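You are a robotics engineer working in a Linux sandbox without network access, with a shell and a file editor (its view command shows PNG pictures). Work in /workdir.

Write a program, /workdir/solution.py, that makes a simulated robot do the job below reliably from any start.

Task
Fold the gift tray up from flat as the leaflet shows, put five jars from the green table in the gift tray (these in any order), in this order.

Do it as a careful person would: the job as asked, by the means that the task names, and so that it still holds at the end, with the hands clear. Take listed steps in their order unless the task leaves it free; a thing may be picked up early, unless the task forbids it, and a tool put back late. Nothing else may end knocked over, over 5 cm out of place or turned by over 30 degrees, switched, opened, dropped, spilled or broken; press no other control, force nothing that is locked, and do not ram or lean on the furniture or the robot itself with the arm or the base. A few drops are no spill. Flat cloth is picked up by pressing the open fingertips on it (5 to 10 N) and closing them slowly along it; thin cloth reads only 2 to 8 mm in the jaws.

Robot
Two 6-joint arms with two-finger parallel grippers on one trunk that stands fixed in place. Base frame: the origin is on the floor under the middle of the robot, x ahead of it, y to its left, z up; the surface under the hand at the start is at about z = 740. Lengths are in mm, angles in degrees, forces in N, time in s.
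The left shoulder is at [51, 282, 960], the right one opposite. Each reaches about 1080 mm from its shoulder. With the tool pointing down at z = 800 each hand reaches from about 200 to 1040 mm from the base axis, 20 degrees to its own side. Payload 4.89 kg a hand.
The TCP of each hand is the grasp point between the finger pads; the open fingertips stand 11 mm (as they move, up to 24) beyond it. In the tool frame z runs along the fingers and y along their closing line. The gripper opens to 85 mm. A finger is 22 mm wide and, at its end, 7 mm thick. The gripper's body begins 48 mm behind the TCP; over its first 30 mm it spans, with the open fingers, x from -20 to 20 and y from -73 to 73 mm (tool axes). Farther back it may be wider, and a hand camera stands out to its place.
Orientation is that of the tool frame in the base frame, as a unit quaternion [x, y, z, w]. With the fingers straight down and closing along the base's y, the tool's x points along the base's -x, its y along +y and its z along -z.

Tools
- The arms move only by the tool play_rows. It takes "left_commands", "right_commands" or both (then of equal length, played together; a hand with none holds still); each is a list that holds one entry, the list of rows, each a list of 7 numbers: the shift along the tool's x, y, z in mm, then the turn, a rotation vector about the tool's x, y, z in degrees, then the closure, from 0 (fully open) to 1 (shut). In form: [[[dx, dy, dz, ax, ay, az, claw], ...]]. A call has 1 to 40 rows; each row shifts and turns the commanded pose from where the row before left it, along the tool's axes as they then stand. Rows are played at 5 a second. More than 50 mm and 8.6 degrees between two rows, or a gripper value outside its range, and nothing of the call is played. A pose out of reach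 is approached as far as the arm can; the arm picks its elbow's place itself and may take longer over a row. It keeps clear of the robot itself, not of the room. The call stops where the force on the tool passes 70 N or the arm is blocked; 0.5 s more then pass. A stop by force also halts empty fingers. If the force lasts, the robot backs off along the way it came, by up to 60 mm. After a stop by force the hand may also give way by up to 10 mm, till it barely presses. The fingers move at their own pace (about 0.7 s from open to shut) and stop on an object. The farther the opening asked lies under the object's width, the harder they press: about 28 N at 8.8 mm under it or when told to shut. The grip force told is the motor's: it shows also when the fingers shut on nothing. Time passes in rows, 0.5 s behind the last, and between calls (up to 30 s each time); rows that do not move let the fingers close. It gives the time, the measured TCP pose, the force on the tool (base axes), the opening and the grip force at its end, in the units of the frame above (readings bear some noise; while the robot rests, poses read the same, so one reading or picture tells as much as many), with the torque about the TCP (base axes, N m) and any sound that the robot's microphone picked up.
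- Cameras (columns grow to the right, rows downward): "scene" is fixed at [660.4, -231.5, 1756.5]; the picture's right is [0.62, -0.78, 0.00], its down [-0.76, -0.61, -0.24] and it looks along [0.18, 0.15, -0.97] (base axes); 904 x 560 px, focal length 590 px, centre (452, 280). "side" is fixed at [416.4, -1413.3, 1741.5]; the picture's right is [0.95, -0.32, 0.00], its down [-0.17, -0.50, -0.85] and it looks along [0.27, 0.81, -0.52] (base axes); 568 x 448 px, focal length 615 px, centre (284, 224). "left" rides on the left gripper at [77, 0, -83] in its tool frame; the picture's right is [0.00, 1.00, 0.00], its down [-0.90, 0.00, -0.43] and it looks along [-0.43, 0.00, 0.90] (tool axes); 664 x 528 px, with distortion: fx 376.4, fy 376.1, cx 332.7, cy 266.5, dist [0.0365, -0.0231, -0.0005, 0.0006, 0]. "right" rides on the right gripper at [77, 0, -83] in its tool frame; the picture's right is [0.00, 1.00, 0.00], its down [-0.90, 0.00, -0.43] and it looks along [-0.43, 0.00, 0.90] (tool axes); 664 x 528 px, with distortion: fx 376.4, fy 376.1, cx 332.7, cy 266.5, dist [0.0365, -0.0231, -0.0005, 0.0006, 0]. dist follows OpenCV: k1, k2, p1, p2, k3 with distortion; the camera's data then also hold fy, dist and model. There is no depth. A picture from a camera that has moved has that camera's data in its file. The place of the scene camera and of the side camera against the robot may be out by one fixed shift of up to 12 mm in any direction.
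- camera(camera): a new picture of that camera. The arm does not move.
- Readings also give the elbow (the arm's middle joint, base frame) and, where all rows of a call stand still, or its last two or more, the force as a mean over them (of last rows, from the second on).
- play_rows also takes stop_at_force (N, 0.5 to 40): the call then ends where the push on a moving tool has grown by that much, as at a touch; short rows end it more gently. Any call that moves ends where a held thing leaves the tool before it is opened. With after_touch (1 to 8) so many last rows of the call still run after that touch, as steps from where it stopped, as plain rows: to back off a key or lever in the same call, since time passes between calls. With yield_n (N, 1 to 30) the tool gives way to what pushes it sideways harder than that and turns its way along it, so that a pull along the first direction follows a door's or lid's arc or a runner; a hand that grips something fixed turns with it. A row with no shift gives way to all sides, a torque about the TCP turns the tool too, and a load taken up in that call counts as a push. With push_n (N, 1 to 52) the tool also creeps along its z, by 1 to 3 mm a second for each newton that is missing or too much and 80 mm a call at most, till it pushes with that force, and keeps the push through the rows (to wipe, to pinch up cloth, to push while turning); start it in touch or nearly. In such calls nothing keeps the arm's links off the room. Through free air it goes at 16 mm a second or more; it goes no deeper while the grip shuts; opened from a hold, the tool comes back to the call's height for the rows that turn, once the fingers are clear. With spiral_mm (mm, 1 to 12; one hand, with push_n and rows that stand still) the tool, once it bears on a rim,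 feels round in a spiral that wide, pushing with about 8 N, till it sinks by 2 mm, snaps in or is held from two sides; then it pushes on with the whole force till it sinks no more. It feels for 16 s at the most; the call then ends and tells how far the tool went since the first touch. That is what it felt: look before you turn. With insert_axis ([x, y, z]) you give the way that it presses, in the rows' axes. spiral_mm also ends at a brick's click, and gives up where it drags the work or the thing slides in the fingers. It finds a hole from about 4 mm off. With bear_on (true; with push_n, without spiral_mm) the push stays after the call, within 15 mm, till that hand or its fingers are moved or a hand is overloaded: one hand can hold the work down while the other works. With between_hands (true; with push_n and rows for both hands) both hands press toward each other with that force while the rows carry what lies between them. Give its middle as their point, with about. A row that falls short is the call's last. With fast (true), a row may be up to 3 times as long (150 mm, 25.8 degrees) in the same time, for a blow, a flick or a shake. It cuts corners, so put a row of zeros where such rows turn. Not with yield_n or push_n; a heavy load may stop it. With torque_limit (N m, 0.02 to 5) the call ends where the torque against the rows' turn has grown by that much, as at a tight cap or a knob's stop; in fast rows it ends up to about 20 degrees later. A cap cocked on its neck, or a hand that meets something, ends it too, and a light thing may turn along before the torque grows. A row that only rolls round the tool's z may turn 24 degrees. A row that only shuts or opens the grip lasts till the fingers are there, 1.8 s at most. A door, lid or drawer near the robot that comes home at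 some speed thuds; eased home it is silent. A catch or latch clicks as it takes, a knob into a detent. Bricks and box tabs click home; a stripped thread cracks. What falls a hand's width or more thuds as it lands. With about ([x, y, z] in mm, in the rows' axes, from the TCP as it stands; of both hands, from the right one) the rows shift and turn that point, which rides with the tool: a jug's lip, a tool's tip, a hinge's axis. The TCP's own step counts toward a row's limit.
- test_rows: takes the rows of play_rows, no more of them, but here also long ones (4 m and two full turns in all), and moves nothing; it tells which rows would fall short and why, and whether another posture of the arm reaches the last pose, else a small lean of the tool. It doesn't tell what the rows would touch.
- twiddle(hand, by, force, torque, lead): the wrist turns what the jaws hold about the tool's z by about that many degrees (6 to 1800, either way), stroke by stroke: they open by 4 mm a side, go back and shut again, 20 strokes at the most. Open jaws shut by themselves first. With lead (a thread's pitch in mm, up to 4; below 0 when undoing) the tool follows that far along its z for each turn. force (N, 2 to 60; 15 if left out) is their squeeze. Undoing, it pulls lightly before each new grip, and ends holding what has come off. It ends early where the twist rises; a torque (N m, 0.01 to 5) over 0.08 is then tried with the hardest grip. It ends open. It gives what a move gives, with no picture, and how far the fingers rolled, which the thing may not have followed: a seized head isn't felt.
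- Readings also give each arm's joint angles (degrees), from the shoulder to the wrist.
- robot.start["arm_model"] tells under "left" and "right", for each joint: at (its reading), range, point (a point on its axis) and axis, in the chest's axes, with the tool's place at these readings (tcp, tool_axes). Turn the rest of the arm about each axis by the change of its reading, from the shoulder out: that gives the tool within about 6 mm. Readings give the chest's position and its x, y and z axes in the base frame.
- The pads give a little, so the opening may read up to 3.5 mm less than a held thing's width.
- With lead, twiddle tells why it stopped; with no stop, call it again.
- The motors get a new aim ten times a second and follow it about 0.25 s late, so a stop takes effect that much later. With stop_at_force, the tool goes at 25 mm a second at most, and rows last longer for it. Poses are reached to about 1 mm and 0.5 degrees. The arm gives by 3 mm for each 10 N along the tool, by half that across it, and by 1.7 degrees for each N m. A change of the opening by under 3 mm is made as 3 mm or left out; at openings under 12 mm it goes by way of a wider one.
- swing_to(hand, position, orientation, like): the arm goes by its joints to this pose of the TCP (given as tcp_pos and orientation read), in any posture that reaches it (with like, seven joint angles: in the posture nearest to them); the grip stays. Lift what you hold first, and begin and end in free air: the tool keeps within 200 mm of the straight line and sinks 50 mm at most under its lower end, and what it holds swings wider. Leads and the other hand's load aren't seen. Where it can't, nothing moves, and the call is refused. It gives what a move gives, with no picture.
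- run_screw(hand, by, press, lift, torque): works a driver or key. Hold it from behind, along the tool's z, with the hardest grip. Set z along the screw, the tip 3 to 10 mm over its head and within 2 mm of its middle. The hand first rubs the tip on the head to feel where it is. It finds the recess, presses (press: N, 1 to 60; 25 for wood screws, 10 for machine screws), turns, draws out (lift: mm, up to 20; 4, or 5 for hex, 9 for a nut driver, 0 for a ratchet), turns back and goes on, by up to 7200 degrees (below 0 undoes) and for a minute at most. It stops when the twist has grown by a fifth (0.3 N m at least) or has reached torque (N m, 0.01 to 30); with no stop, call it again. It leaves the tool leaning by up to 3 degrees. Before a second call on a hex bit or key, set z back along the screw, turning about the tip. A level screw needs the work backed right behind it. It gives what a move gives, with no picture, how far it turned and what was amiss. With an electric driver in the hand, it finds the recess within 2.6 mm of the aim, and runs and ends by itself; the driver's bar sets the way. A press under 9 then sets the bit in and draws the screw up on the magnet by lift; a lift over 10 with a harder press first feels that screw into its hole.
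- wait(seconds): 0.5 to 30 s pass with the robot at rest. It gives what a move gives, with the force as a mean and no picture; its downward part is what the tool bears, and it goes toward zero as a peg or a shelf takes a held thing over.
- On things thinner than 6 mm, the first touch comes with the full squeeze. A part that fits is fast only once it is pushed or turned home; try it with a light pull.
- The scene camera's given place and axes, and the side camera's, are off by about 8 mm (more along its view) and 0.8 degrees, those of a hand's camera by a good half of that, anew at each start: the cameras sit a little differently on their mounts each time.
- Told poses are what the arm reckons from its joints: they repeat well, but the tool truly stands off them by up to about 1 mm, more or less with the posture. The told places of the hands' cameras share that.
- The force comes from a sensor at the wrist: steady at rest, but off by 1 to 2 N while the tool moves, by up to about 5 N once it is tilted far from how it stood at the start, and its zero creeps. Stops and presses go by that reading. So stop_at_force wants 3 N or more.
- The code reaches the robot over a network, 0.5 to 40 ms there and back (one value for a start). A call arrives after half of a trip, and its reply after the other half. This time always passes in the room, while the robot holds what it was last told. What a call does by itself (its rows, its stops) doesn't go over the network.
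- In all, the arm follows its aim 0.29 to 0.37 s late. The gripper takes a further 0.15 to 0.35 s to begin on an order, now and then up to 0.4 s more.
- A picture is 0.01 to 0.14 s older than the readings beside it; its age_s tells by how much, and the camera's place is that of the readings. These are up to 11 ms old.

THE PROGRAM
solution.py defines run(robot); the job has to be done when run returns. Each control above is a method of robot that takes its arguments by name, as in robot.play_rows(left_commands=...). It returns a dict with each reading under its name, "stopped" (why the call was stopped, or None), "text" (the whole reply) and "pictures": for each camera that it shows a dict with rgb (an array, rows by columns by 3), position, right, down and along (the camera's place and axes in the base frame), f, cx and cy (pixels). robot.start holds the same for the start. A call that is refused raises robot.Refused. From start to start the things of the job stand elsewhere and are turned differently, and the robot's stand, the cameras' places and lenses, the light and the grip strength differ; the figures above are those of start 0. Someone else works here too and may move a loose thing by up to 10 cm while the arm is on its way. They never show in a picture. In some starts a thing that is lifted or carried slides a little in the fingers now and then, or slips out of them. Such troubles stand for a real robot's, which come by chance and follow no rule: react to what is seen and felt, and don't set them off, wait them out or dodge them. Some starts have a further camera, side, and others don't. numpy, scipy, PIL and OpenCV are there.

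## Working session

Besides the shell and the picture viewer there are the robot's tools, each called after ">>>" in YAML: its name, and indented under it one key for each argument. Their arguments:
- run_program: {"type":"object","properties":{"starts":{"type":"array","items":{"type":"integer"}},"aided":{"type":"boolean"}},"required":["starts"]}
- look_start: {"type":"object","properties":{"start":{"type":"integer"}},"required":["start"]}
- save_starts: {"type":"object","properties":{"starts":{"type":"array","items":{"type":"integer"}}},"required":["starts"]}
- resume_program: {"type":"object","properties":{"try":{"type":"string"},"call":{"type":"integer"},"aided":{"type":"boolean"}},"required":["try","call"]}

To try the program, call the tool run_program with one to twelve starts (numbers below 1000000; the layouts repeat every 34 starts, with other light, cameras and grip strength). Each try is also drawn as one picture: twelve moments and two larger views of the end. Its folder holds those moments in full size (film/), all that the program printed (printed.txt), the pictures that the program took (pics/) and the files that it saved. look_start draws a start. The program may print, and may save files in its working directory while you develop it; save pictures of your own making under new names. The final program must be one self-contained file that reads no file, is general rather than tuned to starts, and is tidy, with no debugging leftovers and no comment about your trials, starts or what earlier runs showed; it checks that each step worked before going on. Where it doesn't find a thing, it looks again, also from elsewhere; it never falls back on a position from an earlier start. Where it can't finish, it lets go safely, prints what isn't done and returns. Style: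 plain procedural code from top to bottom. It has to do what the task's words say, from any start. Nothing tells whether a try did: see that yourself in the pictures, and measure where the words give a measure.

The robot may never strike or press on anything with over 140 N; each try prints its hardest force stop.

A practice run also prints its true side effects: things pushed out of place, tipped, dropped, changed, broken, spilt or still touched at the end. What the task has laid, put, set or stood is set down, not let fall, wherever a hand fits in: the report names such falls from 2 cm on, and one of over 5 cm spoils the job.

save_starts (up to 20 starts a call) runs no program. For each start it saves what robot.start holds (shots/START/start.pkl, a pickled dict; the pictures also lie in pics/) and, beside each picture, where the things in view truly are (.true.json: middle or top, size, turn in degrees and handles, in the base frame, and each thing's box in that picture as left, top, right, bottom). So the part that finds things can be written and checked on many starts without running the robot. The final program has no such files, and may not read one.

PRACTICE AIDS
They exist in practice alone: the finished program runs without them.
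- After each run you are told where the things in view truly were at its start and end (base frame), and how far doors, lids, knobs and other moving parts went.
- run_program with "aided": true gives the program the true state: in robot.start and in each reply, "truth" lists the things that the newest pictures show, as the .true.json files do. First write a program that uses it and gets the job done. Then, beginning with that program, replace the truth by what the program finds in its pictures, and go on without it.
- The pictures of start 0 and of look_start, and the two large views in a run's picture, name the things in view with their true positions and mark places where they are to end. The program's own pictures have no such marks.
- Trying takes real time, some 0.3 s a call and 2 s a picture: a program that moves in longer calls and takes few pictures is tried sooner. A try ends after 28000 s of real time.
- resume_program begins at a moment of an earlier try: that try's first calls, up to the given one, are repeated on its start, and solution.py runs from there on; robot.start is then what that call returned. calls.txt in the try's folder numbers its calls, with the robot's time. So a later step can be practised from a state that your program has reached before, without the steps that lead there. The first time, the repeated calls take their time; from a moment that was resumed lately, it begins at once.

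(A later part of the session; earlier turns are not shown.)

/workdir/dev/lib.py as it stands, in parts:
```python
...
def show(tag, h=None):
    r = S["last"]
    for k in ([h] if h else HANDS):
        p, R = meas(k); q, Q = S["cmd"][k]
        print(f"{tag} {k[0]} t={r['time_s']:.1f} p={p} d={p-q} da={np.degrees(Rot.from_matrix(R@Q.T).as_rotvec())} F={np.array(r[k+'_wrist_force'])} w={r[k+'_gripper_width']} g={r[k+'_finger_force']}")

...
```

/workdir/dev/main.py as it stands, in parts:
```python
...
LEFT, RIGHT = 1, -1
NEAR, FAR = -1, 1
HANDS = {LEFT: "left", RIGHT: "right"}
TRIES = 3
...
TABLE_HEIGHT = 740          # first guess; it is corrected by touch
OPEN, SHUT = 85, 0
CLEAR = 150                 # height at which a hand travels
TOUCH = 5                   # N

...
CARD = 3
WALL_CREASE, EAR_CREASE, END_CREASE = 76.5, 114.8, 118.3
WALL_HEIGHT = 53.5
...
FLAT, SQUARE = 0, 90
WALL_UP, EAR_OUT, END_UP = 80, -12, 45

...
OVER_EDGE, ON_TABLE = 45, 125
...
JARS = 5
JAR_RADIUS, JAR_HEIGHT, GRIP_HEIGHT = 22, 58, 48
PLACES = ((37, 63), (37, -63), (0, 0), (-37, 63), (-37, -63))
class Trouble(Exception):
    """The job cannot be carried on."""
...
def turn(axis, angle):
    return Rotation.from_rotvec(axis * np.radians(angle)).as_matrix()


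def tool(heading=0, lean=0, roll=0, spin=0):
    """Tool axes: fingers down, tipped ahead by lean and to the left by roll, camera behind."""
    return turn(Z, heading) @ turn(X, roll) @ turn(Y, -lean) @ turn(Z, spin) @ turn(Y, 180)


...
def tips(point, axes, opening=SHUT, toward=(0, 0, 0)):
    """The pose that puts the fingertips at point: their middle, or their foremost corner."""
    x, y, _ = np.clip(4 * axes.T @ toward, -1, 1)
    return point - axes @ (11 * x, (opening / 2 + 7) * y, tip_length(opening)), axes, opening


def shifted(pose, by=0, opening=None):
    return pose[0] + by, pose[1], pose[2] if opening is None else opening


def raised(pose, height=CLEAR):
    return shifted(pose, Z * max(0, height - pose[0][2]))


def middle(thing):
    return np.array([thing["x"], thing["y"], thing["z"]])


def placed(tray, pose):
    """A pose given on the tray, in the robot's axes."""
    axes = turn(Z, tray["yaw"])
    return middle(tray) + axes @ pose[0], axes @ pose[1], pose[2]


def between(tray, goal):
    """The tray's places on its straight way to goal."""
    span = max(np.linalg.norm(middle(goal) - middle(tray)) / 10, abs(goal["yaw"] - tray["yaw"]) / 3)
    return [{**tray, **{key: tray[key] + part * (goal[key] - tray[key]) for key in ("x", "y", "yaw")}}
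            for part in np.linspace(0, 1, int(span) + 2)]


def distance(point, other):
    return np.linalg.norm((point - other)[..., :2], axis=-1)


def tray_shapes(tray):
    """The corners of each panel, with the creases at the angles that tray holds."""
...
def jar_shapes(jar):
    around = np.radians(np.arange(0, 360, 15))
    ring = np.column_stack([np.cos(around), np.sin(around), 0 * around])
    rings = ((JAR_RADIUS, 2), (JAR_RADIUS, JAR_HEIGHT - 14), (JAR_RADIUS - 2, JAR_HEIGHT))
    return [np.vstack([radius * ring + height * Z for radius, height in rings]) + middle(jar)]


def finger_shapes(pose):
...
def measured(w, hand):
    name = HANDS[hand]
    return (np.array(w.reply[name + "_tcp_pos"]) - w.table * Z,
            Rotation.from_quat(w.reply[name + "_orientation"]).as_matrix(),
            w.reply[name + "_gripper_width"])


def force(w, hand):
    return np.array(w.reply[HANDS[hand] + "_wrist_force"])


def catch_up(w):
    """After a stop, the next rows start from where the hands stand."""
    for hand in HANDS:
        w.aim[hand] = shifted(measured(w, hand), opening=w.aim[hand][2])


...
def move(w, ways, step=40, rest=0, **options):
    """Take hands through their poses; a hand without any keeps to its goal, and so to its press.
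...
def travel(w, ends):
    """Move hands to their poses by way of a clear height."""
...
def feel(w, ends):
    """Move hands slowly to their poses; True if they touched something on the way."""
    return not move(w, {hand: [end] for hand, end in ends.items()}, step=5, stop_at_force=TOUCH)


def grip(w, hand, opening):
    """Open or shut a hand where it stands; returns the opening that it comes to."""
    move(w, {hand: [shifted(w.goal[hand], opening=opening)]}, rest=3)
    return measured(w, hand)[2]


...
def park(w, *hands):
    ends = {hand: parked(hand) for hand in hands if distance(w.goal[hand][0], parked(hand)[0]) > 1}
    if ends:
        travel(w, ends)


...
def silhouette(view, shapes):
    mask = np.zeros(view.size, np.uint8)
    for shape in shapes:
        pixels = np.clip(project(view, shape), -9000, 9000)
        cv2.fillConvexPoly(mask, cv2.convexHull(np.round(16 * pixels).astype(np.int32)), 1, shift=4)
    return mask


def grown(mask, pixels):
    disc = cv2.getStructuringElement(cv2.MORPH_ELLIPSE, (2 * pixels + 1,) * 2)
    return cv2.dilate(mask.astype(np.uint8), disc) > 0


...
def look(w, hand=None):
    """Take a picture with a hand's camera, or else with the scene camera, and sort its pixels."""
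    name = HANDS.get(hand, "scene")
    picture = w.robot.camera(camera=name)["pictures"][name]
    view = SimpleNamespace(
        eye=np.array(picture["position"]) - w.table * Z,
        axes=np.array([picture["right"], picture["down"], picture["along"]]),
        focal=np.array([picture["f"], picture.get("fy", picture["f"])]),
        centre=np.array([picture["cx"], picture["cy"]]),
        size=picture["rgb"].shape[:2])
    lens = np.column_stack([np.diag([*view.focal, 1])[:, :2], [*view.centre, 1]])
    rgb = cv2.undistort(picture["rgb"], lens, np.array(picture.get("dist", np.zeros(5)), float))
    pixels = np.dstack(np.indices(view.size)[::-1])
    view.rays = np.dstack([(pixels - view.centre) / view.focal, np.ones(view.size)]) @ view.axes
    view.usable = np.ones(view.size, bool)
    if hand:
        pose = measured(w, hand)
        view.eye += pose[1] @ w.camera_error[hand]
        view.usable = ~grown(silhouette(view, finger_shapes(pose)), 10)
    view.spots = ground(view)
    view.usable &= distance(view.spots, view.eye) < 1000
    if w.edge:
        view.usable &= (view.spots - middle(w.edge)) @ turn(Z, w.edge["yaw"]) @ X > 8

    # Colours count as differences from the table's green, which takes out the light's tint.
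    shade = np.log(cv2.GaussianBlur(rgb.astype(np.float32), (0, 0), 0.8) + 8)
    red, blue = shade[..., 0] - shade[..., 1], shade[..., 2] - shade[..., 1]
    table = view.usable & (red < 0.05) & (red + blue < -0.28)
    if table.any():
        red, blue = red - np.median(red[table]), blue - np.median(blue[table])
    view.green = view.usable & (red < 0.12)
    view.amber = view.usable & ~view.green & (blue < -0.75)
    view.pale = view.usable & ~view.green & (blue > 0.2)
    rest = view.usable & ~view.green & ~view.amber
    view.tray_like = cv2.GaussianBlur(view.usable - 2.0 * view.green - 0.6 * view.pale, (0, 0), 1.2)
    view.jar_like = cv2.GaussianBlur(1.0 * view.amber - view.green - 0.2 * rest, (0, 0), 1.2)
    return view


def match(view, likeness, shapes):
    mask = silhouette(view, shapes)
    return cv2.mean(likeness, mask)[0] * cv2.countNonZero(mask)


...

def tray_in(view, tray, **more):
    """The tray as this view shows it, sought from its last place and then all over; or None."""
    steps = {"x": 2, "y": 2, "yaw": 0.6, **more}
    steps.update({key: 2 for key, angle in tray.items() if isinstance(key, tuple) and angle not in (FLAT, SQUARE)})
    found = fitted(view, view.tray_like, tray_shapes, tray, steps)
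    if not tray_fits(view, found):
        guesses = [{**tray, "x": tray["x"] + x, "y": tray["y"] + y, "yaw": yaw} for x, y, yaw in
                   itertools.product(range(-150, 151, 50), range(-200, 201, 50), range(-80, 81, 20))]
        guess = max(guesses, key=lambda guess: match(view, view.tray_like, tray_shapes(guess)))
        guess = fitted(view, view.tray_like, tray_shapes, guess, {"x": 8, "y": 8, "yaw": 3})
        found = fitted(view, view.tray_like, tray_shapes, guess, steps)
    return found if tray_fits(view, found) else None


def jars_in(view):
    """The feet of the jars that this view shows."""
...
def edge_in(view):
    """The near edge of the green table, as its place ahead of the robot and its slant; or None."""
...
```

View /workdir/v/a.png

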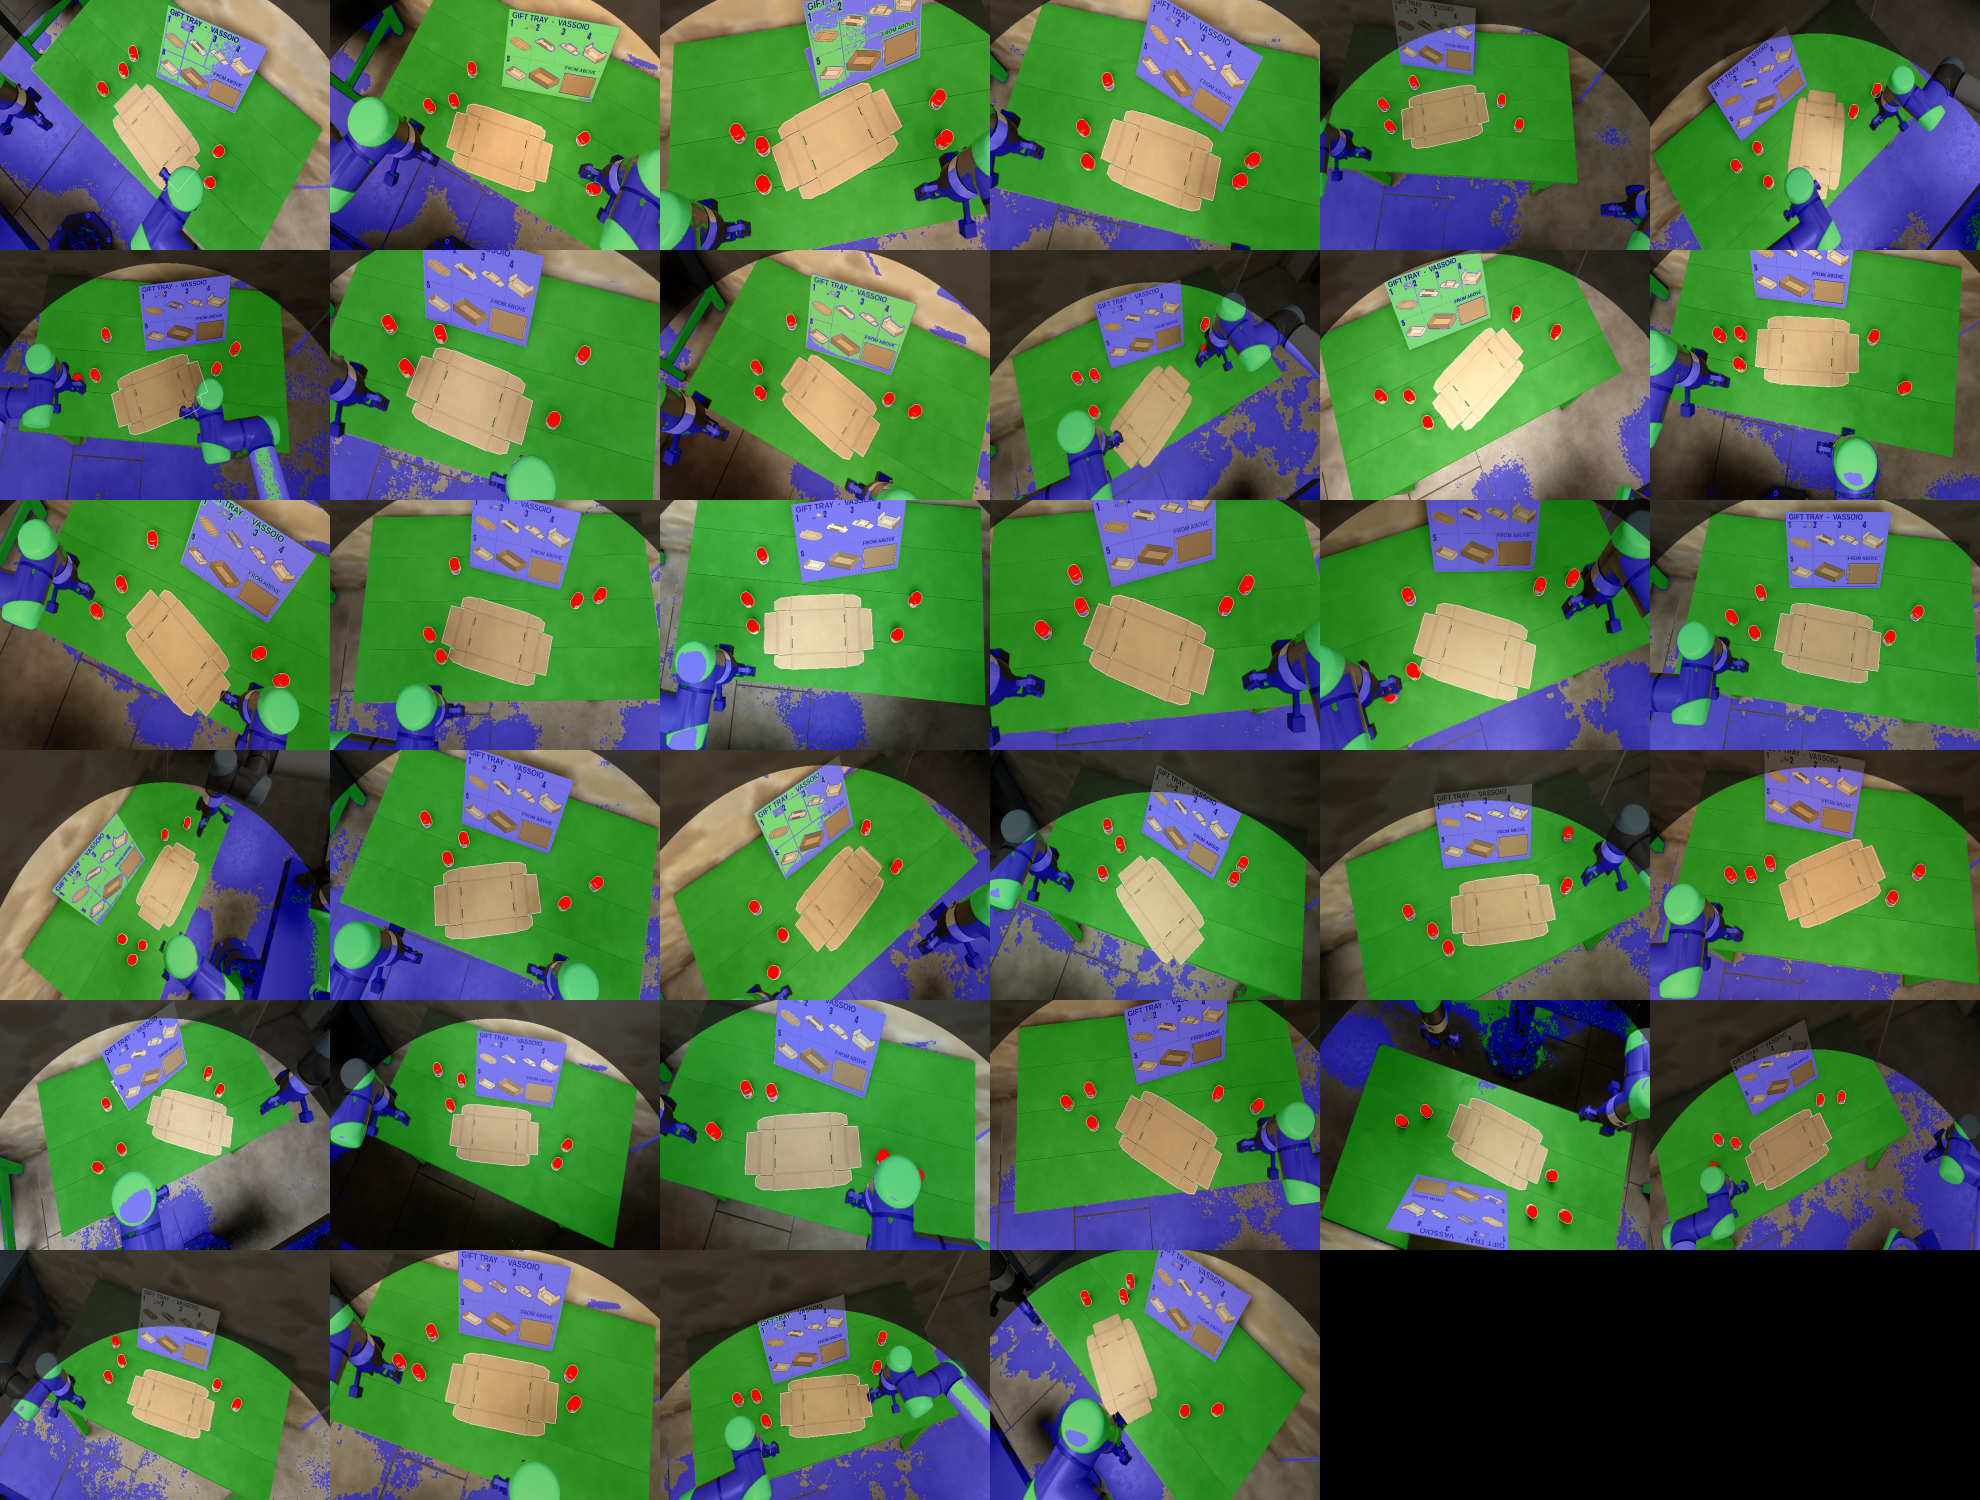

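```bash
cd /workdir; python3 - <<'E'
s=open('dev/main.py').read()
s=s.replace("view.green = view.usable & (red < 0.12)","view.green = view.usable & (red < 0.12) & (red + blue < 0.3)")
open('dev/main.py','w').write(s)
E
python3 dev/vt.py r 2>/dev/null| cut -c1-70 | paste - - ; python3 dev/vt.py r 0 5 16 18 20 28 >/dev/null 2>&1
```

```text
0 [-1.5 -2.9 -0.1] 2 [10, 8] 0.2 0.1	1 [ 1.9 -2.5 -0.1] 2 [6, 7] 0.2 0.1
2 [9.3 5.9 0.8] 0 [] 0.2 0.0	3 [-2.6 -4.5  0.2] 2 [7, 6] 0.2 0.1
4 None 0 [] 0.6 0.0	5 None 1 [9] 0.8 0.1
6 [-2.8 -5.4 -0.5] 1 [7] 0.2 0.1	7 [-2.2 -3.2  0.1] 1 [3] 0.2 0.1
8 [-2.  3.  1.] 2 [6, 7] 0.1 0.1	9 [-0.2 -0.9 -0.7] 0 [] 0.2 0.1
10 None 0 [] 0.6 0.1	11 [2.4 2.9 0.4] 1 [10] 0.2 0.1
12 None 1 [7] 0.9 0.1	13 None 0 [] 0.8 0.0
14 None 0 [] 0.8 0.0	15 [-3.8 -4.4  0.2] 2 [1, 1] 0.2 0.1
16 [-0.9 -1.6  0.7] 1 [6] 0.8 0.1	17 None 0 [] 0.8 0.0
18 [ 6.5  1.1 -0.1] 1 [7] 0.2 0.1	19 [ 3.8  4.1 -0.7] 1 [6] 0.1 0.1
20 [-1.2 -3.1 -0.4] 0 [] 0.2 0.0	21 None 0 [] 0.8 0.0
22 [-4.5 -3.1 -0. ] 2 [4, 8] 0.2 0.1	23 None 0 [] 0.8 0.0
24 [-2.2  1.9  0.4] 2 [2, 2] 0.2 0.1	25 None 0 [] 0.8 0.0
26 [-3.2 -1.7 -0.7] 1 [3] 0.2 0.1	27 None 1 [6] 0.8 0.1
28 [1.4 1.  0.1] 1 [5] 0.1 0.1	29 None 0 [] 0.8 0.0
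30 None 0 [] 0.8 0.0	31 [-4.6  2.5 -0.1] 1 [6] 0.2 0.1
32 [-3.7 -0.9  0.1] 1 [0] 0.2 0.1	33 None 1 [2] 0.9 0.1
```

View /workdir/v/a.png

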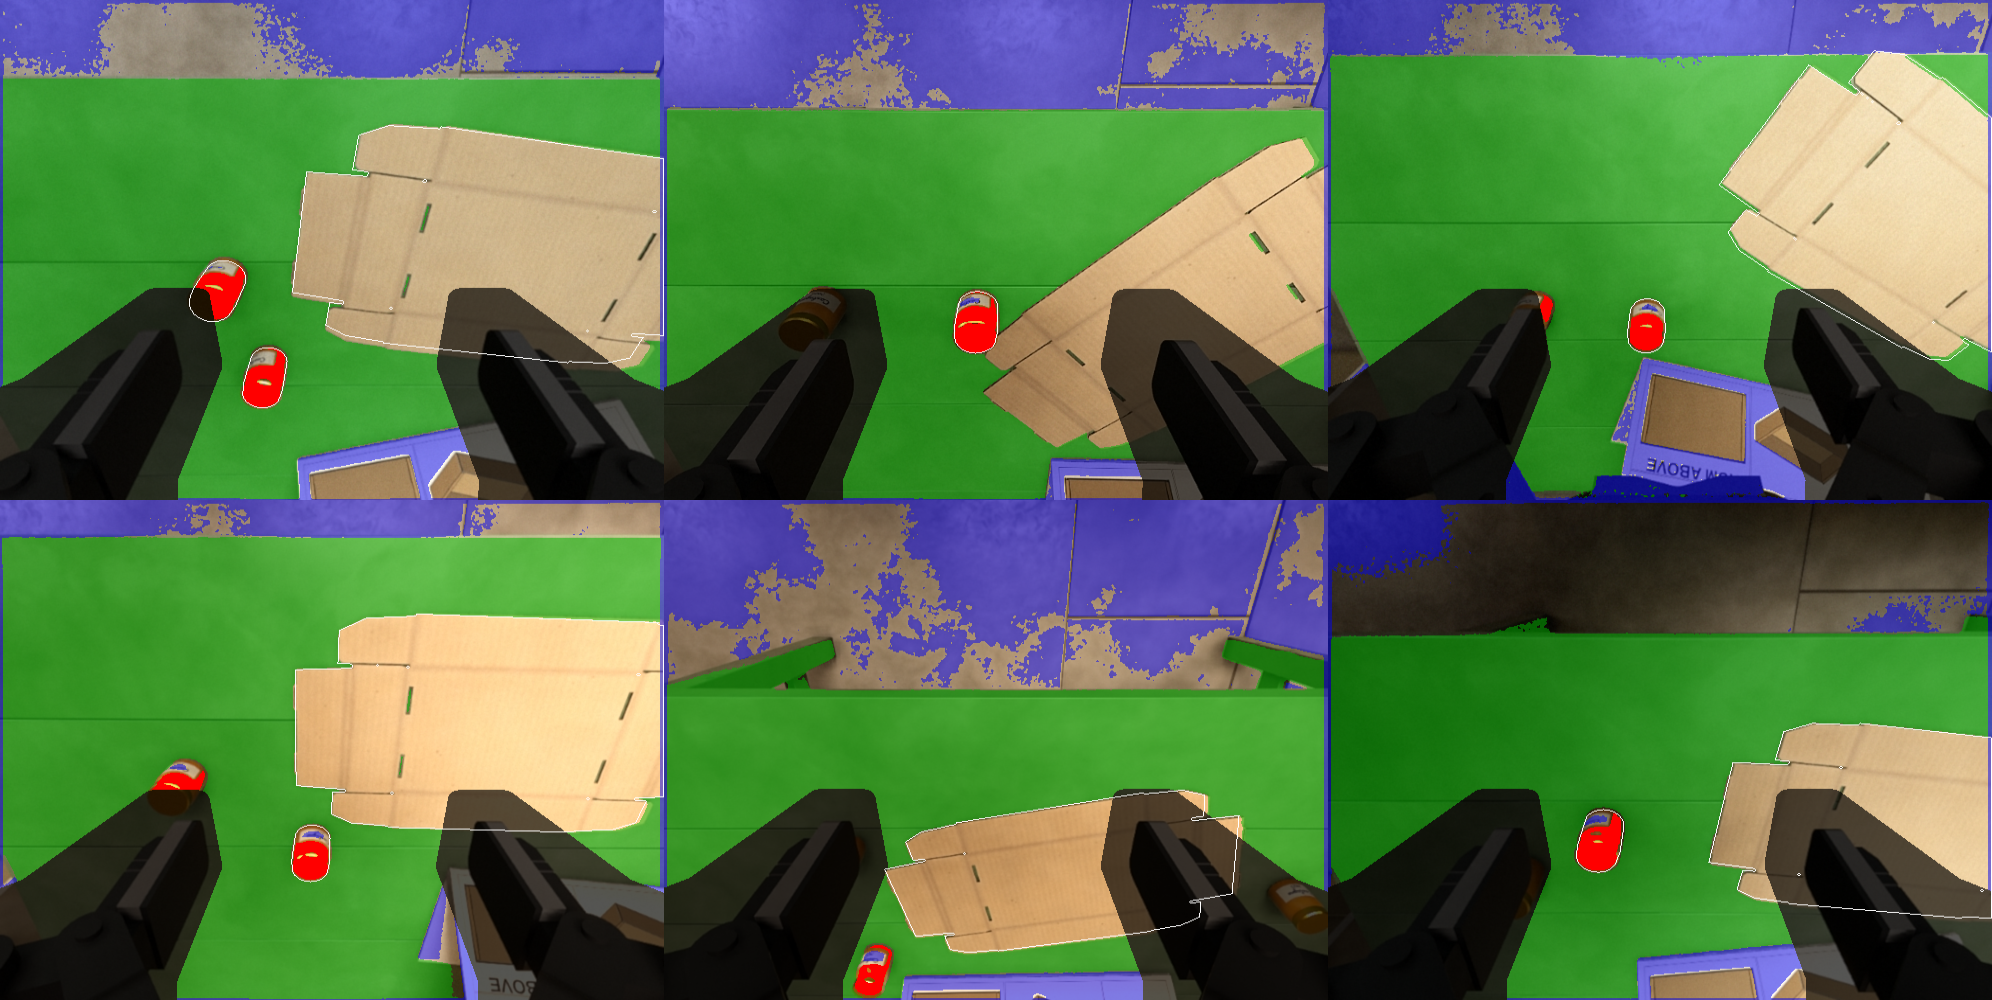

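```bash
cd /workdir; python3 - <<'E'
s=open('dev/main.py').read()
s=s.replace("""    view.usable = np.ones(view.size, bool)
    if hand:
        pose = measured(w, hand)
        view.eye += pose[1] @ w.camera_error[hand]
        view.usable = ~grown(silhouette(view, finger_shapes(pose)), 10)
""","""    view.usable = (np.abs(pixels - view.centre) < view.centre - 8).all(axis=2)
    if hand:
        pose = measured(w, hand)
        view.eye += pose[1] @ w.camera_error[hand]
        view.usable &= ~grown(silhouette(view, finger_shapes(pose)), 4)
""")
s=s.replace('''def tray_in(view, tray, **more):
    """The tray as this view shows it, sought from its last place and then all over; or None."""
    steps = {"x": 2, "y": 2, "yaw": 0.6, **more}
''','''def tray_in(view, tray):
    """The tray as this view shows it, sought from its last place and then all over; or None."""
    steps = {"x": 2, "y": 2, "yaw": 0.6} if view.calibrated else {"x": 2, "y": 2, "z": 2, "yaw": 0.6}
''')
s=s.replace("""        size=picture["rgb"].shape[:2])
""","""        size=picture["rgb"].shape[:2],
        calibrated=hand in w.camera_error)
""")
s=s.replace("view.eye += pose[1] @ w.camera_error[hand]","view.eye += pose[1] @ w.camera_error.get(hand, np.zeros(3))")
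s+='''

# ---------------------------------------------------------------- finding things

def look_down(w, hand, at, back=70, height=380, lean=0, spin=0):
    """Look at a place on the table from a camera that stands back from it."""
    park(w, -hand)
    axes = tool(spin, lean)
    eye = at + turn(Z, spin) @ (-back, 0, height)
    eye[0] = min(eye[0], 700 - back * np.cos(np.radians(spin)) + max(back, 0) * (spin == 0) * 0.999)
    travel(w, {hand: (eye - axes @ CAMERA, axes, OPEN)})
    return look(w, hand)


def find_edge(w):
    for hand, x in ((RIGHT, 640), (LEFT, 640), (RIGHT, 540)):
        w.edge = edge_in(look_down(w, hand, x * X, back=0, height=360, lean=-12))
        if w.edge:
            return
    raise Trouble("the table's edge was not found")


def see_tray(w, hand=RIGHT):
    """Bring the tray's place up to date; returns the view and the tray as fitted to it."""
    for hand in (hand, hand, -hand, None, hand, -hand):
        if hand:
            view = look_down(w, hand, middle(w.tray))
        else:
            park(w, LEFT, RIGHT)
            view = look(w)
        found = tray_in(view, w.tray)
        if found:
            moved = distance(middle(found), middle(w.tray))
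            w.tray.update(x=found["x"], y=found["y"], yaw=found["yaw"])
            if hand and moved < 40:
                return view, found
    raise Trouble("the tray was not found")


def calibrate(w, hand):
    """Find how a camera sits off its told place: seen from both sides, the blank shifts by twice that."""
    spins = (0, -160 * hand, 0)
    for _ in range(TRIES):
        seen = [tray_in(look_down(w, hand, middle(w.tray), spin=spin), w.tray) for spin in spins]
        if all(seen) and distance(middle(seen[0]), middle(seen[2])) < 2:
            shift = middle(seen[1]) - middle(seen[0])
            error = np.linalg.lstsq(tool(spins[0]) - tool(spins[1]), shift, rcond=1e-6)[0]
            w.camera_error[hand] = error + Z * np.mean([tray["z"] for tray in seen])
            return
        see_tray(w, hand)
    raise Trouble("the blank could not be seen from both sides")


def in_tray(w, point):
    a, b, _ = (point - middle(w.tray)) @ turn(Z, w.tray["yaw"])
    return abs(a) < WALL_CREASE and abs(b) < END_CREASE


def survey(w, wanted):
    """Find the jars on the table, from more places while fewer than wanted show."""
    jars = []

    def add(view):
        jars.extend([jar for jar in jars_in(view)
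                     if not in_tray(w, jar) and all(distance(jar, other) > 40 for other in jars)])

    park(w, LEFT, RIGHT)
    w.overview = {hand: look(w, hand) for hand in HANDS}
    for view in w.overview.values():
        add(view)
    if len(jars) < wanted:
        add(look(w))
    for hand, y in itertools.product(HANDS, (130, 480)):
        if len(jars) < wanted:
            add(look_down(w, hand, np.array([700., hand * y, 0]), height=400, lean=5))
    w.jars = jars


# ---------------------------------------------------------------- jars

def arm_to(hand, point):
    """The heading from an arm's base to a point, and the lean that the tool needs to reach it."""
    x, y, _ = point - (60, 420 * hand, 0)
    return np.degrees(np.arctan2(y, x)), np.clip((np.hypot(x, y) - 860) / 5, 0, 42)


def jar_grip(w, hand, jar):
    """The pose for taking a jar, with the fingers turned away from other jars and the leaflet."""
    view = w.overview[hand]
    tall = view.spots[grown(~grown(~view.pale, 3), 3)]
    obstacles = [(other, JAR_RADIUS) for other in w.jars if distance(other, jar) > JAR_RADIUS]
    obstacles += [(spot, 10) for spot in tall[distance(tall, jar) < 120][::5]]
    heading, lean = arm_to(hand, jar)

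    def merit(swing):
        across = turn(Z, heading + swing) @ Y
        room = [distance(spot, jar + across * np.clip((spot - jar) @ across, -50, 50)) - radius
                for spot, radius in obstacles]
        return min([45] + room) - abs(swing) * (0.05 + lean / 100)

    swing = max(range(-75, 76, 15) if lean < 3 else range(-30, 31, 10), key=merit)
    return jar + GRIP_HEIGHT * Z, tool(heading + swing, min(lean / np.cos(np.radians(swing)), 42)), OPEN


def drawn_in(w, pose):
    """The pose brought in from beside the leaflet, to where a hand can cross the table."""
    return shifted(pose, -X * max(0, pose[0][0] - w.edge["x"] - 230))


def take_jar(w, jar):
    """Grip the jar that stands about there; returns the hand, or None if that failed."""
    hand = LEFT if jar[1] > 0 else RIGHT
    park(w, -hand)
    for _ in range(TRIES):
        pose = jar_grip(w, hand, jar)
        hover = shifted(pose, -105 * pose[1] @ Z)
        if distance(w.goal[hand][0], hover[0]) > 150:
            travel(w, {hand: drawn_in(w, hover)})
        travel(w, {hand: hover})
        seen = sorted(jars_in(look(w, hand)), key=lambda other: distance(other, jar))
        seen = [other for other in seen if not in_tray(w, other)]
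        if not seen:
            break
        w.jars = seen + [other for other in w.jars if distance(other, jar) > 1
                         and all(distance(other, new) > 35 for new in seen)]
        moved, jar = distance(seen[0], jar), seen[0]
        if moved > 15:
            continue
        pose = jar + GRIP_HEIGHT * Z, pose[1], 70
        move(w, {hand: [shifted(pose, -50 * pose[1] @ Z)]}, step=20, rest=1)
        if not feel(w, {hand: pose}) and 35 < grip(w, hand, SHUT) < 48:
            w.carrier = hand
            return hand
        grip(w, hand, 70)
        move(w, {hand: [hover]}, step=20)
    travel(w, {hand: drawn_in(w, raised(w.goal[hand]))})
    return None


def release_jar(w):
    """Lower the jar till it stands, and open; returns the height at which the hand let go."""
    hand = w.carrier
    feel(w, {hand: shifted(w.goal[hand], Z * (GRIP_HEIGHT - 12 - w.goal[hand][0][2]))})
    height = w.goal[hand][0][2]
    w.carrier = None
    grip(w, hand, 2 * JAR_RADIUS + 10)
    move(w, {hand: [shifted(w.goal[hand], -70 * w.goal[hand][1] @ Z)]}, step=15)
    return height


def carry_jar(w, hand, place, heading=None):
    """Take the gripped jar to place and stand it there; False if it slipped out on the way."""
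    lifted = shifted(w.goal[hand], (WALL_HEIGHT + 25) * Z)
    closing = lifted[1] @ Y
    swing = 0 if heading is None else heading - np.degrees(np.arctan2(-closing[0], closing[1]))
    above = np.array([*place[:2], lifted[0][2]]), turn(Z, swing) @ lifted[1], SHUT
    if (move(w, {hand: [lifted]}, step=15) and move(w, {hand: [drawn_in(w, lifted), above]}, step=25, rest=2)
            and measured(w, hand)[2] > 30):
        release_jar(w)
        return True
    w.carrier = None
    grip(w, hand, OPEN)
    travel(w, {hand: drawn_in(w, raised(w.goal[hand]))})
    return False


def room_around(point, trays):
    """How far a point is from the unfolded blank, and the hands at its ends, in any of these places."""
    outline = np.array([(a * side, b * end) for a, b in ((130, 115), (112, 187), (71, 232))
                        for side in (-1, 1) for end in (-1, 1)], np.float32)
    return min(-cv2.pointPolygonTest(cv2.convexHull(outline),
                                     ((point - middle(tray)) @ turn(Z, tray["yaw"]))[:2].tolist(), True)
               for tray in trays)


def clear_way(w, trays):
    """Set aside every jar that the tray would meet in these places or on its work place."""
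    work = work_place(w, OVER_EDGE)
    trays = trays + [work_place(w, ON_TABLE)] + [{**work, "yaw": yaw} for yaw in range(0, 180, 10)]
    trays += [{**work, "y": y} for y in (-70, 70)]
    for _ in range(JARS + TRIES):
        survey(w, JARS)
        in_way = [jar for jar in w.jars if room_around(jar, trays) < JAR_RADIUS + 12]
        if not in_way:
            return
        jar = min(in_way, key=lambda jar: jar[0])
        side = LEFT if jar[1] > 0 else RIGHT
        view = w.overview[side]
        spots = [np.array([w.edge["x"] + x, side * y, 0]) for x in range(90, 251, 20) for y in range(200, 561, 20)]
        free = [spot for spot in spots if room_around(spot, trays) > JAR_RADIUS + 40
                and all(distance(spot, other) > 95 for other in w.jars if other is not jar)
                and view.green[silhouette(view, jar_shapes(dict(zip("xyz", spot)))) > 0].mean() > 0.9]
        if not free:
            raise Trouble("there is no room to set a jar aside")
        hand = take_jar(w, jar)
        if hand:
            carry_jar(w, hand, min(free, key=lambda spot: distance(spot, jar)))
    raise Trouble("a jar stands in the blank's way")


def load_jars(w):
    hand = RIGHT
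    for _ in range(JARS + 2 * TRIES):
        view, _ = see_tray(w, hand)
        packed = [jar for jar in jars_in(view) if in_tray(w, jar)]
        w.packed = len(packed)
        if w.packed >= JARS:
            return
        places = [middle(w.tray) + turn(Z, w.tray["yaw"]) @ (a, b, 0) for a, b in PLACES]
        free = [place for place in places if all(distance(place, jar) > 55 for jar in packed)]
        survey(w, JARS - w.packed)
        if not w.jars or not free:
            raise Trouble("no place is free in the tray" if w.jars else "no further jar was found")
        # the nearest jar first: those that need a leaning hand go into the near row
        hand = take_jar(w, min(w.jars, key=lambda jar: jar[0])) or hand
        if w.carrier:
            carry_jar(w, hand, free[0], w.tray["yaw"])
    raise Trouble("the jars could not all be put in")


# ---------------------------------------------------------------- moving the tray

def work_place(w, depth):
    return {**w.tray, "x": w.edge["x"] + depth, "y": 0, "yaw": w.edge["yaw"]}


def drag(w, goal):
    """Press a fingertip of each hand on the flat ends of the blank and draw it along."""
    poses = {}
    for hand in HANDS:
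        point = middle(w.tray) + turn(Z, w.tray["yaw"]) @ (-15, 145 * hand, 0)
        heading, lean = arm_to(hand, point)
        poses[hand] = tool(heading, lean + 5)

    def pressing(tray, height):
        return {hand: tips(middle(tray) + turn(Z, tray["yaw"]) @ (-15, 145 * hand, height), axes, toward=-Z)
                for hand, axes in poses.items()}

    travel(w, pressing(w.tray, 40))
    if not feel(w, pressing(w.tray, -25)):
        raise Trouble("the table was not felt")
    w.table += np.mean([measured(w, hand)[0][2] - pose[0][2] for hand, pose in pressing(w.tray, CARD).items()])
    catch_up(w)
    way = [pressing(tray, -1) for tray in between(w.tray, goal)]
    move(w, {hand: [way[0][hand]] for hand in HANDS}, rest=2)
    move(w, {hand: [poses[hand] for poses in way] for hand in HANDS}, step=6, rest=2)
    move(w, {hand: [pose] for hand, pose in pressing(goal, 15).items()}, step=5)
    w.tray = goal
    travel(w, {hand: raised(pose) for hand, pose in pressing(goal, 15).items()})


def slide(w, goal):
    """Pinch the standing near wall and slide the tray to goal; False if no wall stands there."""
    pose = tips((-WALL_CREASE, 0, 22), tool(spin=-90))
    park(w, LEFT)
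    travel(w, {RIGHT: placed(w.tray, shifted(pose, 60 * Z, 60))})
    held = not feel(w, {RIGHT: placed(w.tray, shifted(pose, opening=60))}) and 1 < grip(w, RIGHT, SHUT) < 6
    if held:
        move(w, {RIGHT: [placed(tray, pose) for tray in between(w.tray, goal)]}, step=6, rest=2)
        w.tray = goal
    grip(w, RIGHT, 45)
    move(w, {RIGHT: [raised(w.goal[RIGHT])]}, step=20)
    return held


def bring_tray(w, depth):
    """See that the tray lies square to the table's edge, with its middle so far behind it."""
    for _ in range(2 * TRIES):
        see_tray(w)
        goal = work_place(w, depth)
        x, y, yaw = (abs(w.tray[key] - goal[key]) for key in ("x", "y", "yaw"))
        if x < 8 and y < 25 and yaw < 4:
            return
        if y > 25 or yaw > 10 or not w.jars:
            clear_way(w, between(w.tray, goal))
            if distance(middle(see_tray(w)[1]), middle(w.tray)) > 10:
                continue
        if w.tray["wall", NEAR] == FLAT:
            drag(w, goal)
        else:
            slide(w, goal)
    raise Trouble("the tray could not be brought to the table's edge")


def turn_round(w):
    """Turn the tray by its first wall, so that the other one comes to the table's edge."""
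    clear_way(w, [])
    for _ in range(TRIES):
        see_tray(w)
        goal = work_place(w, OVER_EDGE)
        if slide(w, {**goal, "yaw": goal["yaw"] + 180}):
            w.tray = goal
            set_wall(w.tray, FAR, WALL_UP, EAR_OUT)
            set_wall(w.tray, NEAR, FLAT, FLAT)
            return
        set_wall(w.tray, NEAR, FLAT, FLAT)
        raise_wall(w)
    raise Trouble("the first long wall does not stand")


# ---------------------------------------------------------------- folding

def set_wall(tray, side, wall, ears):
    tray.update({("wall", side): wall, ("ear", side, LEFT): ears, ("ear", side, RIGHT): ears})


def stroke(w, hand, poses, step, rest=0):
    move(w, {hand: [placed(w.tray, pose) for pose in poses]}, step, rest)


def hold_down(w, hand, a, b):
    """Press the base down with both fingertips of a hand; False if they did not land on it."""
    def pose(height):
        return placed(w.tray, tips((a, b * hand, height), tool(roll=-25 * hand, spin=90 * hand), 50, -Z))

    travel(w, {hand: pose(80)})
    if not feel(w, {hand: pose(-10)}) or measured(w, hand)[0][2] > pose(CARD + 6)[0][2]:
        return False
    move(w, {hand: [pose(-10)]}, step=4, rest=2)
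    return True


def let_up(w, hand):
    move(w, {hand: [shifted(w.goal[hand], 25 * Z)]}, step=6)
    move(w, {hand: [raised(w.goal[hand])]}, step=25)


def raise_wall(w):
    """Push the overhanging long wall up from below, and far enough over that it springs back upright."""
    axes = tool(lean=40)

    def push(angle):
        along, normal = turn(Y, angle) @ -X, turn(Y, angle) @ Z
        point = (-WALL_CREASE, -10, CARD / 2) + np.interp(angle, (110, 150), (44, 36)) * along - CARD / 2 * normal
        return tips(point, axes, toward=normal if angle > 50 else X)

    for _ in range(TRIES):
        bring_tray(w, OVER_EDGE)
        travel(w, {RIGHT: placed(w.tray, tips((-190, -10, 90), axes))})
        resistance = 0
        if hold_down(w, LEFT, 25, 55):
            stroke(w, RIGHT, [tips((-170, -10, -22), axes), tips((-132, -10, -24), axes)], 20, rest=2)
            unloaded = force(w, RIGHT)
            stroke(w, RIGHT, [push(angle) for angle in range(-15, 141, 5)], 8)
            for angle in (150, 160, 170):
                stroke(w, RIGHT, [push(angle)], 3, rest=3)
                resistance = np.linalg.norm(force(w, RIGHT) - unloaded)
                if resistance > 20:
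                    break
            stroke(w, RIGHT, [push(back) for back in range(angle, 55, -10)]
                   + [tips((-150, -10, 50), axes), tips((-170, -10, 110), axes)], 15)
        let_up(w, LEFT)
        park(w, LEFT)
        if resistance > 5:
            set_wall(w.tray, NEAR, WALL_UP, EAR_OUT)
            return
    raise Trouble("a long wall could not be raised")


def fold_ears(w, end):
    """Push both ears of one end in, far enough that they spring back square."""
    axes = tool(roll=-15 * end, spin=-90 * end)

    def push(side, angle):
        swing = turn(Z, side * end * angle)
        along, normal = swing @ Y * end, swing @ X * -side
        return tips((78 * side, EAR_CREASE * end, 25) + 42 * along - CARD / 2 * normal, axes, toward=normal)

    sides = [NEAR, FAR]
    for _ in range(TRIES):
        bring_tray(w, ON_TABLE)
        park(w, end)
        if hold_down(w, -end, 0, 55):
            for side in sides:
                travel(w, {end: placed(w.tray, shifted(push(side, -60), 60 * Z))})
                stroke(w, end, [push(side, angle) for angle in range(-60, 161, 10)], 10, rest=2)
                stroke(w, end, [push(side, angle) for angle in range(160, 65, -10)], 12)
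            travel(w, {end: raised(w.goal[end])})
        let_up(w, -end)
        w.tray.update({("ear", side, end): EAR_IN for side in sides})
        view, found = see_tray(w)
        sides = [side for side in sides if not folded(view, found, ("ear", side, end), EAR_OUT)]
        if not sides:
            return
        w.tray.update({("ear", side, end): EAR_OUT for side in sides})
    raise Trouble("an ear could not be folded in")


def folded(view, tray, crease, before):
    """Whether the view shows this crease as tray has it, rather than as it was before."""
    return match(view, view.tray_like, tray_shapes(tray)) > max(
        match(view, view.tray_like, tray_shapes({**tray, crease: before + off})) for off in (-10, 0, 10))


def raise_end(w, end):
    """Lift an end flap by the side that overhangs the table's edge, till it stands upright."""
    axes = tool(lean=40)

    def lift(angle, a=-71):
        point = (a, END_CREASE * end, 0) + turn(X, end * angle) @ Y * end * (85 - angle / 18)
        return point - axes @ (-11, -7 * end, 10), axes, SHUT

    for _ in range(TRIES):
        bring_tray(w, OVER_EDGE)
        park(w, end)
        if hold_down(w, -end, 8, 55):
            travel(w, {end: placed(w.tray, shifted(lift(-6, -110), 60 * Z))})
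            stroke(w, end, [lift(-6, -110)], 20)
            stroke(w, end, [lift(angle) for angle in range(-6, 91, 4)], 8, rest=2)
            stroke(w, end, [lift(angle) for angle in range(90, 25, -10)] + [lift(30, -115)], 12)
            travel(w, {end: raised(w.goal[end])})
        let_up(w, -end)
        w.tray["end", end] = END_UP
        view, found = see_tray(w)
        if found["end", end] > 25:
            return
        w.tray["end", end] = FLAT
    raise Trouble("an end wall could not be raised")


def lock_end(w, end):
    """Roll the inner wall over the ears with one finger, then squeeze it home against the other."""
    def poses(way):
        return [tips((0, end * (b + opening / 2), z), tool(), opening) for b, z, opening in way]

    # where the inner finger's pad is, how high, and the opening
    over = poses([(235, 55, 54), (200, 60, 54), (170, 75, 54), (140, 88, 54), (112, 90, 54), (92, 84, 54),
                  (78, 70, 54), (73, 56, 54), (74, 42, 50), (80, 30, 43), (88, 20, 34), (88, 12, 34)])
    home = poses([(92, 8, 30), (96, 7, 26), (100, 7, 21), (104, 7, 17), (108, 7, 13), (115, 7, SHUT)])
    for _ in range(TRIES):
        bring_tray(w, OVER_EDGE)
        park(w, end)
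        thickness = OPEN
        if hold_down(w, -end, 8, 55):
            travel(w, {end: placed(w.tray, over[0])})
            stroke(w, end, over, 6, rest=2)
            for pose in home:
                stroke(w, end, [pose], 5, rest=3)
            thickness = measured(w, end)[2]
            grip(w, end, 30)
            move(w, {end: [raised(w.goal[end])]}, step=15)
        let_up(w, -end)
        if thickness < 13:
            w.tray["end", end] = SQUARE
            view, found = see_tray(w)
            if folded(view, found, ("end", end), END_UP):
                return
            w.tray["end", end] = END_UP
    raise Trouble("an end wall did not lock")


# ---------------------------------------------------------------- the job

def begin(robot):
    w = SimpleNamespace(robot=robot, reply=robot.start, table=TABLE_HEIGHT, edge=None, camera_error={},
                        carrier=None, jars=[], packed=0, overview={}, heard="")
    w.aim = {hand: measured(w, hand) for hand in HANDS}
    w.goal = dict(w.aim)
    w.tray = {"x": 0, "y": 0, "z": 0, "yaw": 0, ("end", LEFT): FLAT, ("end", RIGHT): FLAT}
    for side in (NEAR, FAR):
        set_wall(w.tray, side, FLAT, FLAT)
    return w


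def fold_tray(w):
    find_edge(w)
    w.tray["x"] = w.edge["x"] + 200
    bring_tray(w, OVER_EDGE)
    for hand in (LEFT, RIGHT):
        calibrate(w, hand)
    raise_wall(w)
    turn_round(w)
    raise_wall(w)
    for end in (RIGHT, LEFT):
        fold_ears(w, end)
    for end in (RIGHT, LEFT):
        raise_end(w, end)
    for end in (LEFT, RIGHT):
        lock_end(w, end)


def run(robot):
    w = begin(robot)
    undone = "the tray is not folded and no jar is in it"
    try:
        fold_tray(w)
        undone = None
        bring_tray(w, ON_TABLE)
        load_jars(w)
        print("Done: the tray is folded and holds the five jars.")
    except (Trouble, robot.Refused) as trouble:
        print(f"Not done: {undone or f'only {w.packed} of the {JARS} jars are in the tray'} ({trouble}).")
    try:
        if w.carrier:
            release_jar(w)
        park(w, LEFT, RIGHT)
    except (Trouble, robot.Refused) as trouble:
        print(f"The hands could not be drawn back ({trouble}).")
'''
s=s.replace("""OPEN, SHUT = 85, 0
""","""OPEN, SHUT = 85, 0
CAMERA = (77, 0, -83)       # in the tool's axes
""")
s=s.replace("WALL_UP, EAR_OUT, END_UP = 80, -12, 45","WALL_UP, EAR_OUT, EAR_IN, END_UP = 80, -12, SQUARE, 45")
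s=s.replace("""    eye = at + turn(Z, spin) @ (-back, 0, height)
    eye[0] = min(eye[0], 700 - back * np.cos(np.radians(spin)) + max(back, 0) * (spin == 0) * 0.999)
    travel(w, {hand: (eye - axes @ CAMERA, axes, OPEN)})
""","""    position = at + turn(Z, spin) @ (-back, 0, height) - axes @ CAMERA
    position[0] = min(position[0], 760)     # farther out, the arm does not reach so high
    travel(w, {hand: (position, axes, OPEN)})
""")
open('dev/main.py','w').write(s)
E
cat > dev/debug.py <<'E'


# ======================= DEV ONLY =======================
import time as _time
np.set_printoptions(precision=1, suppress=True, linewidth=220)
_D = {"truth": {}, "jars": [], "n": 0, "t": 0, "stop": None, "last": None}


class _Spy:
    def __init__(s, r): s.r = r; s.start = r.start; s.Refused = r.Refused; s.note(r.start)
    def note(s, rep):
        t = rep.get("truth")
        if "time_s" in rep: _D["t"] = rep["time_s"]
        if rep.get("stopped") and "push" not in rep["stopped"][:90] and "touch" not in rep["stopped"][:90]: print("   !", _D["n"], rep["stopped"][:110])
        if rep.get("heard"): print("   heard", _D["n"], rep["heard"])
        if "short" in rep.get("text", "")[:400]: print("   short", _D["n"], rep["text"][:300])
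        if t:
            if isinstance(t, dict): t = t.get("things", t)
            _D["jars"] = [np.array(x["centre"]) for x in t if x["name"] == "jar"]
            for x in t: _D["truth"][x["name"]] = x
        return rep
    def __getattr__(s, n):
        f = getattr(s.r, n)
        def g(**k):
            _D["n"] += 1
            return s.note(f(**k))
        return g


def _ang():
    return " ".join(f"{''.join(q[0] for q in n.split()[2:])}={x['now']:.0f}" for n, x in sorted(_D["truth"].items()) if "now" in x and abs(x["now"]) > 1)


def _wrap(name, after=None):
    f = globals()[name]
    def g(w, *a, **k):
        n0 = _D["n"]
        r = f(w, *a, **k)
        print(f"[{n0}-{_D['n']} {_D['t']:.0f}s] {name}", after(w, a, r) if after else "")
        return r
    globals()[name] = g


def _tray(w, a, r):
    g = _D["truth"].get("gift tray"); f = r[1]
    s = f"{f['x']:.0f},{f['y']:.0f},{f['yaw']:.1f} " + ",".join(f"{v:.0f}" for k, v in f.items() if isinstance(k, tuple) and v not in (0, 90))
    if g: s += f" err {f['x'] - g['centre'][0]:.1f},{f['y'] - g['centre'][1]:.1f},{(f['yaw'] - g['yaw']) % 180 - 90:.1f}"
    return s


_wrap("see_tray", _tray)
_wrap("find_edge", lambda w, a, r: f"{w.edge['x']:.0f} {w.edge['yaw']:.1f}")
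_wrap("calibrate", lambda w, a, r: w.camera_error)
_wrap("survey", lambda w, a, r: " ".join(f"{j[0]:.0f},{j[1]:.0f}" for j in w.jars))
_wrap("drag", lambda w, a, r: f"table {w.table:.1f}")
_wrap("slide", lambda w, a, r: r)
_wrap("take_jar", lambda w, a, r: f"{r} {w.goal[r or 1][0]} w={measured(w, r or 1)[2]}")
_wrap("carry_jar", lambda w, a, r: f"{r} {a[1]}")
_wrap("release_jar", lambda w, a, r: f"{r:.1f}")
for _n in ("raise_wall", "fold_ears", "raise_end", "lock_end"): _wrap(_n, lambda w, a, r: _ang())
_run = run


def run(robot):
    _run(_Spy(robot))
    print("END", _ang())
E
./mk d
```

```text
(no output)
```

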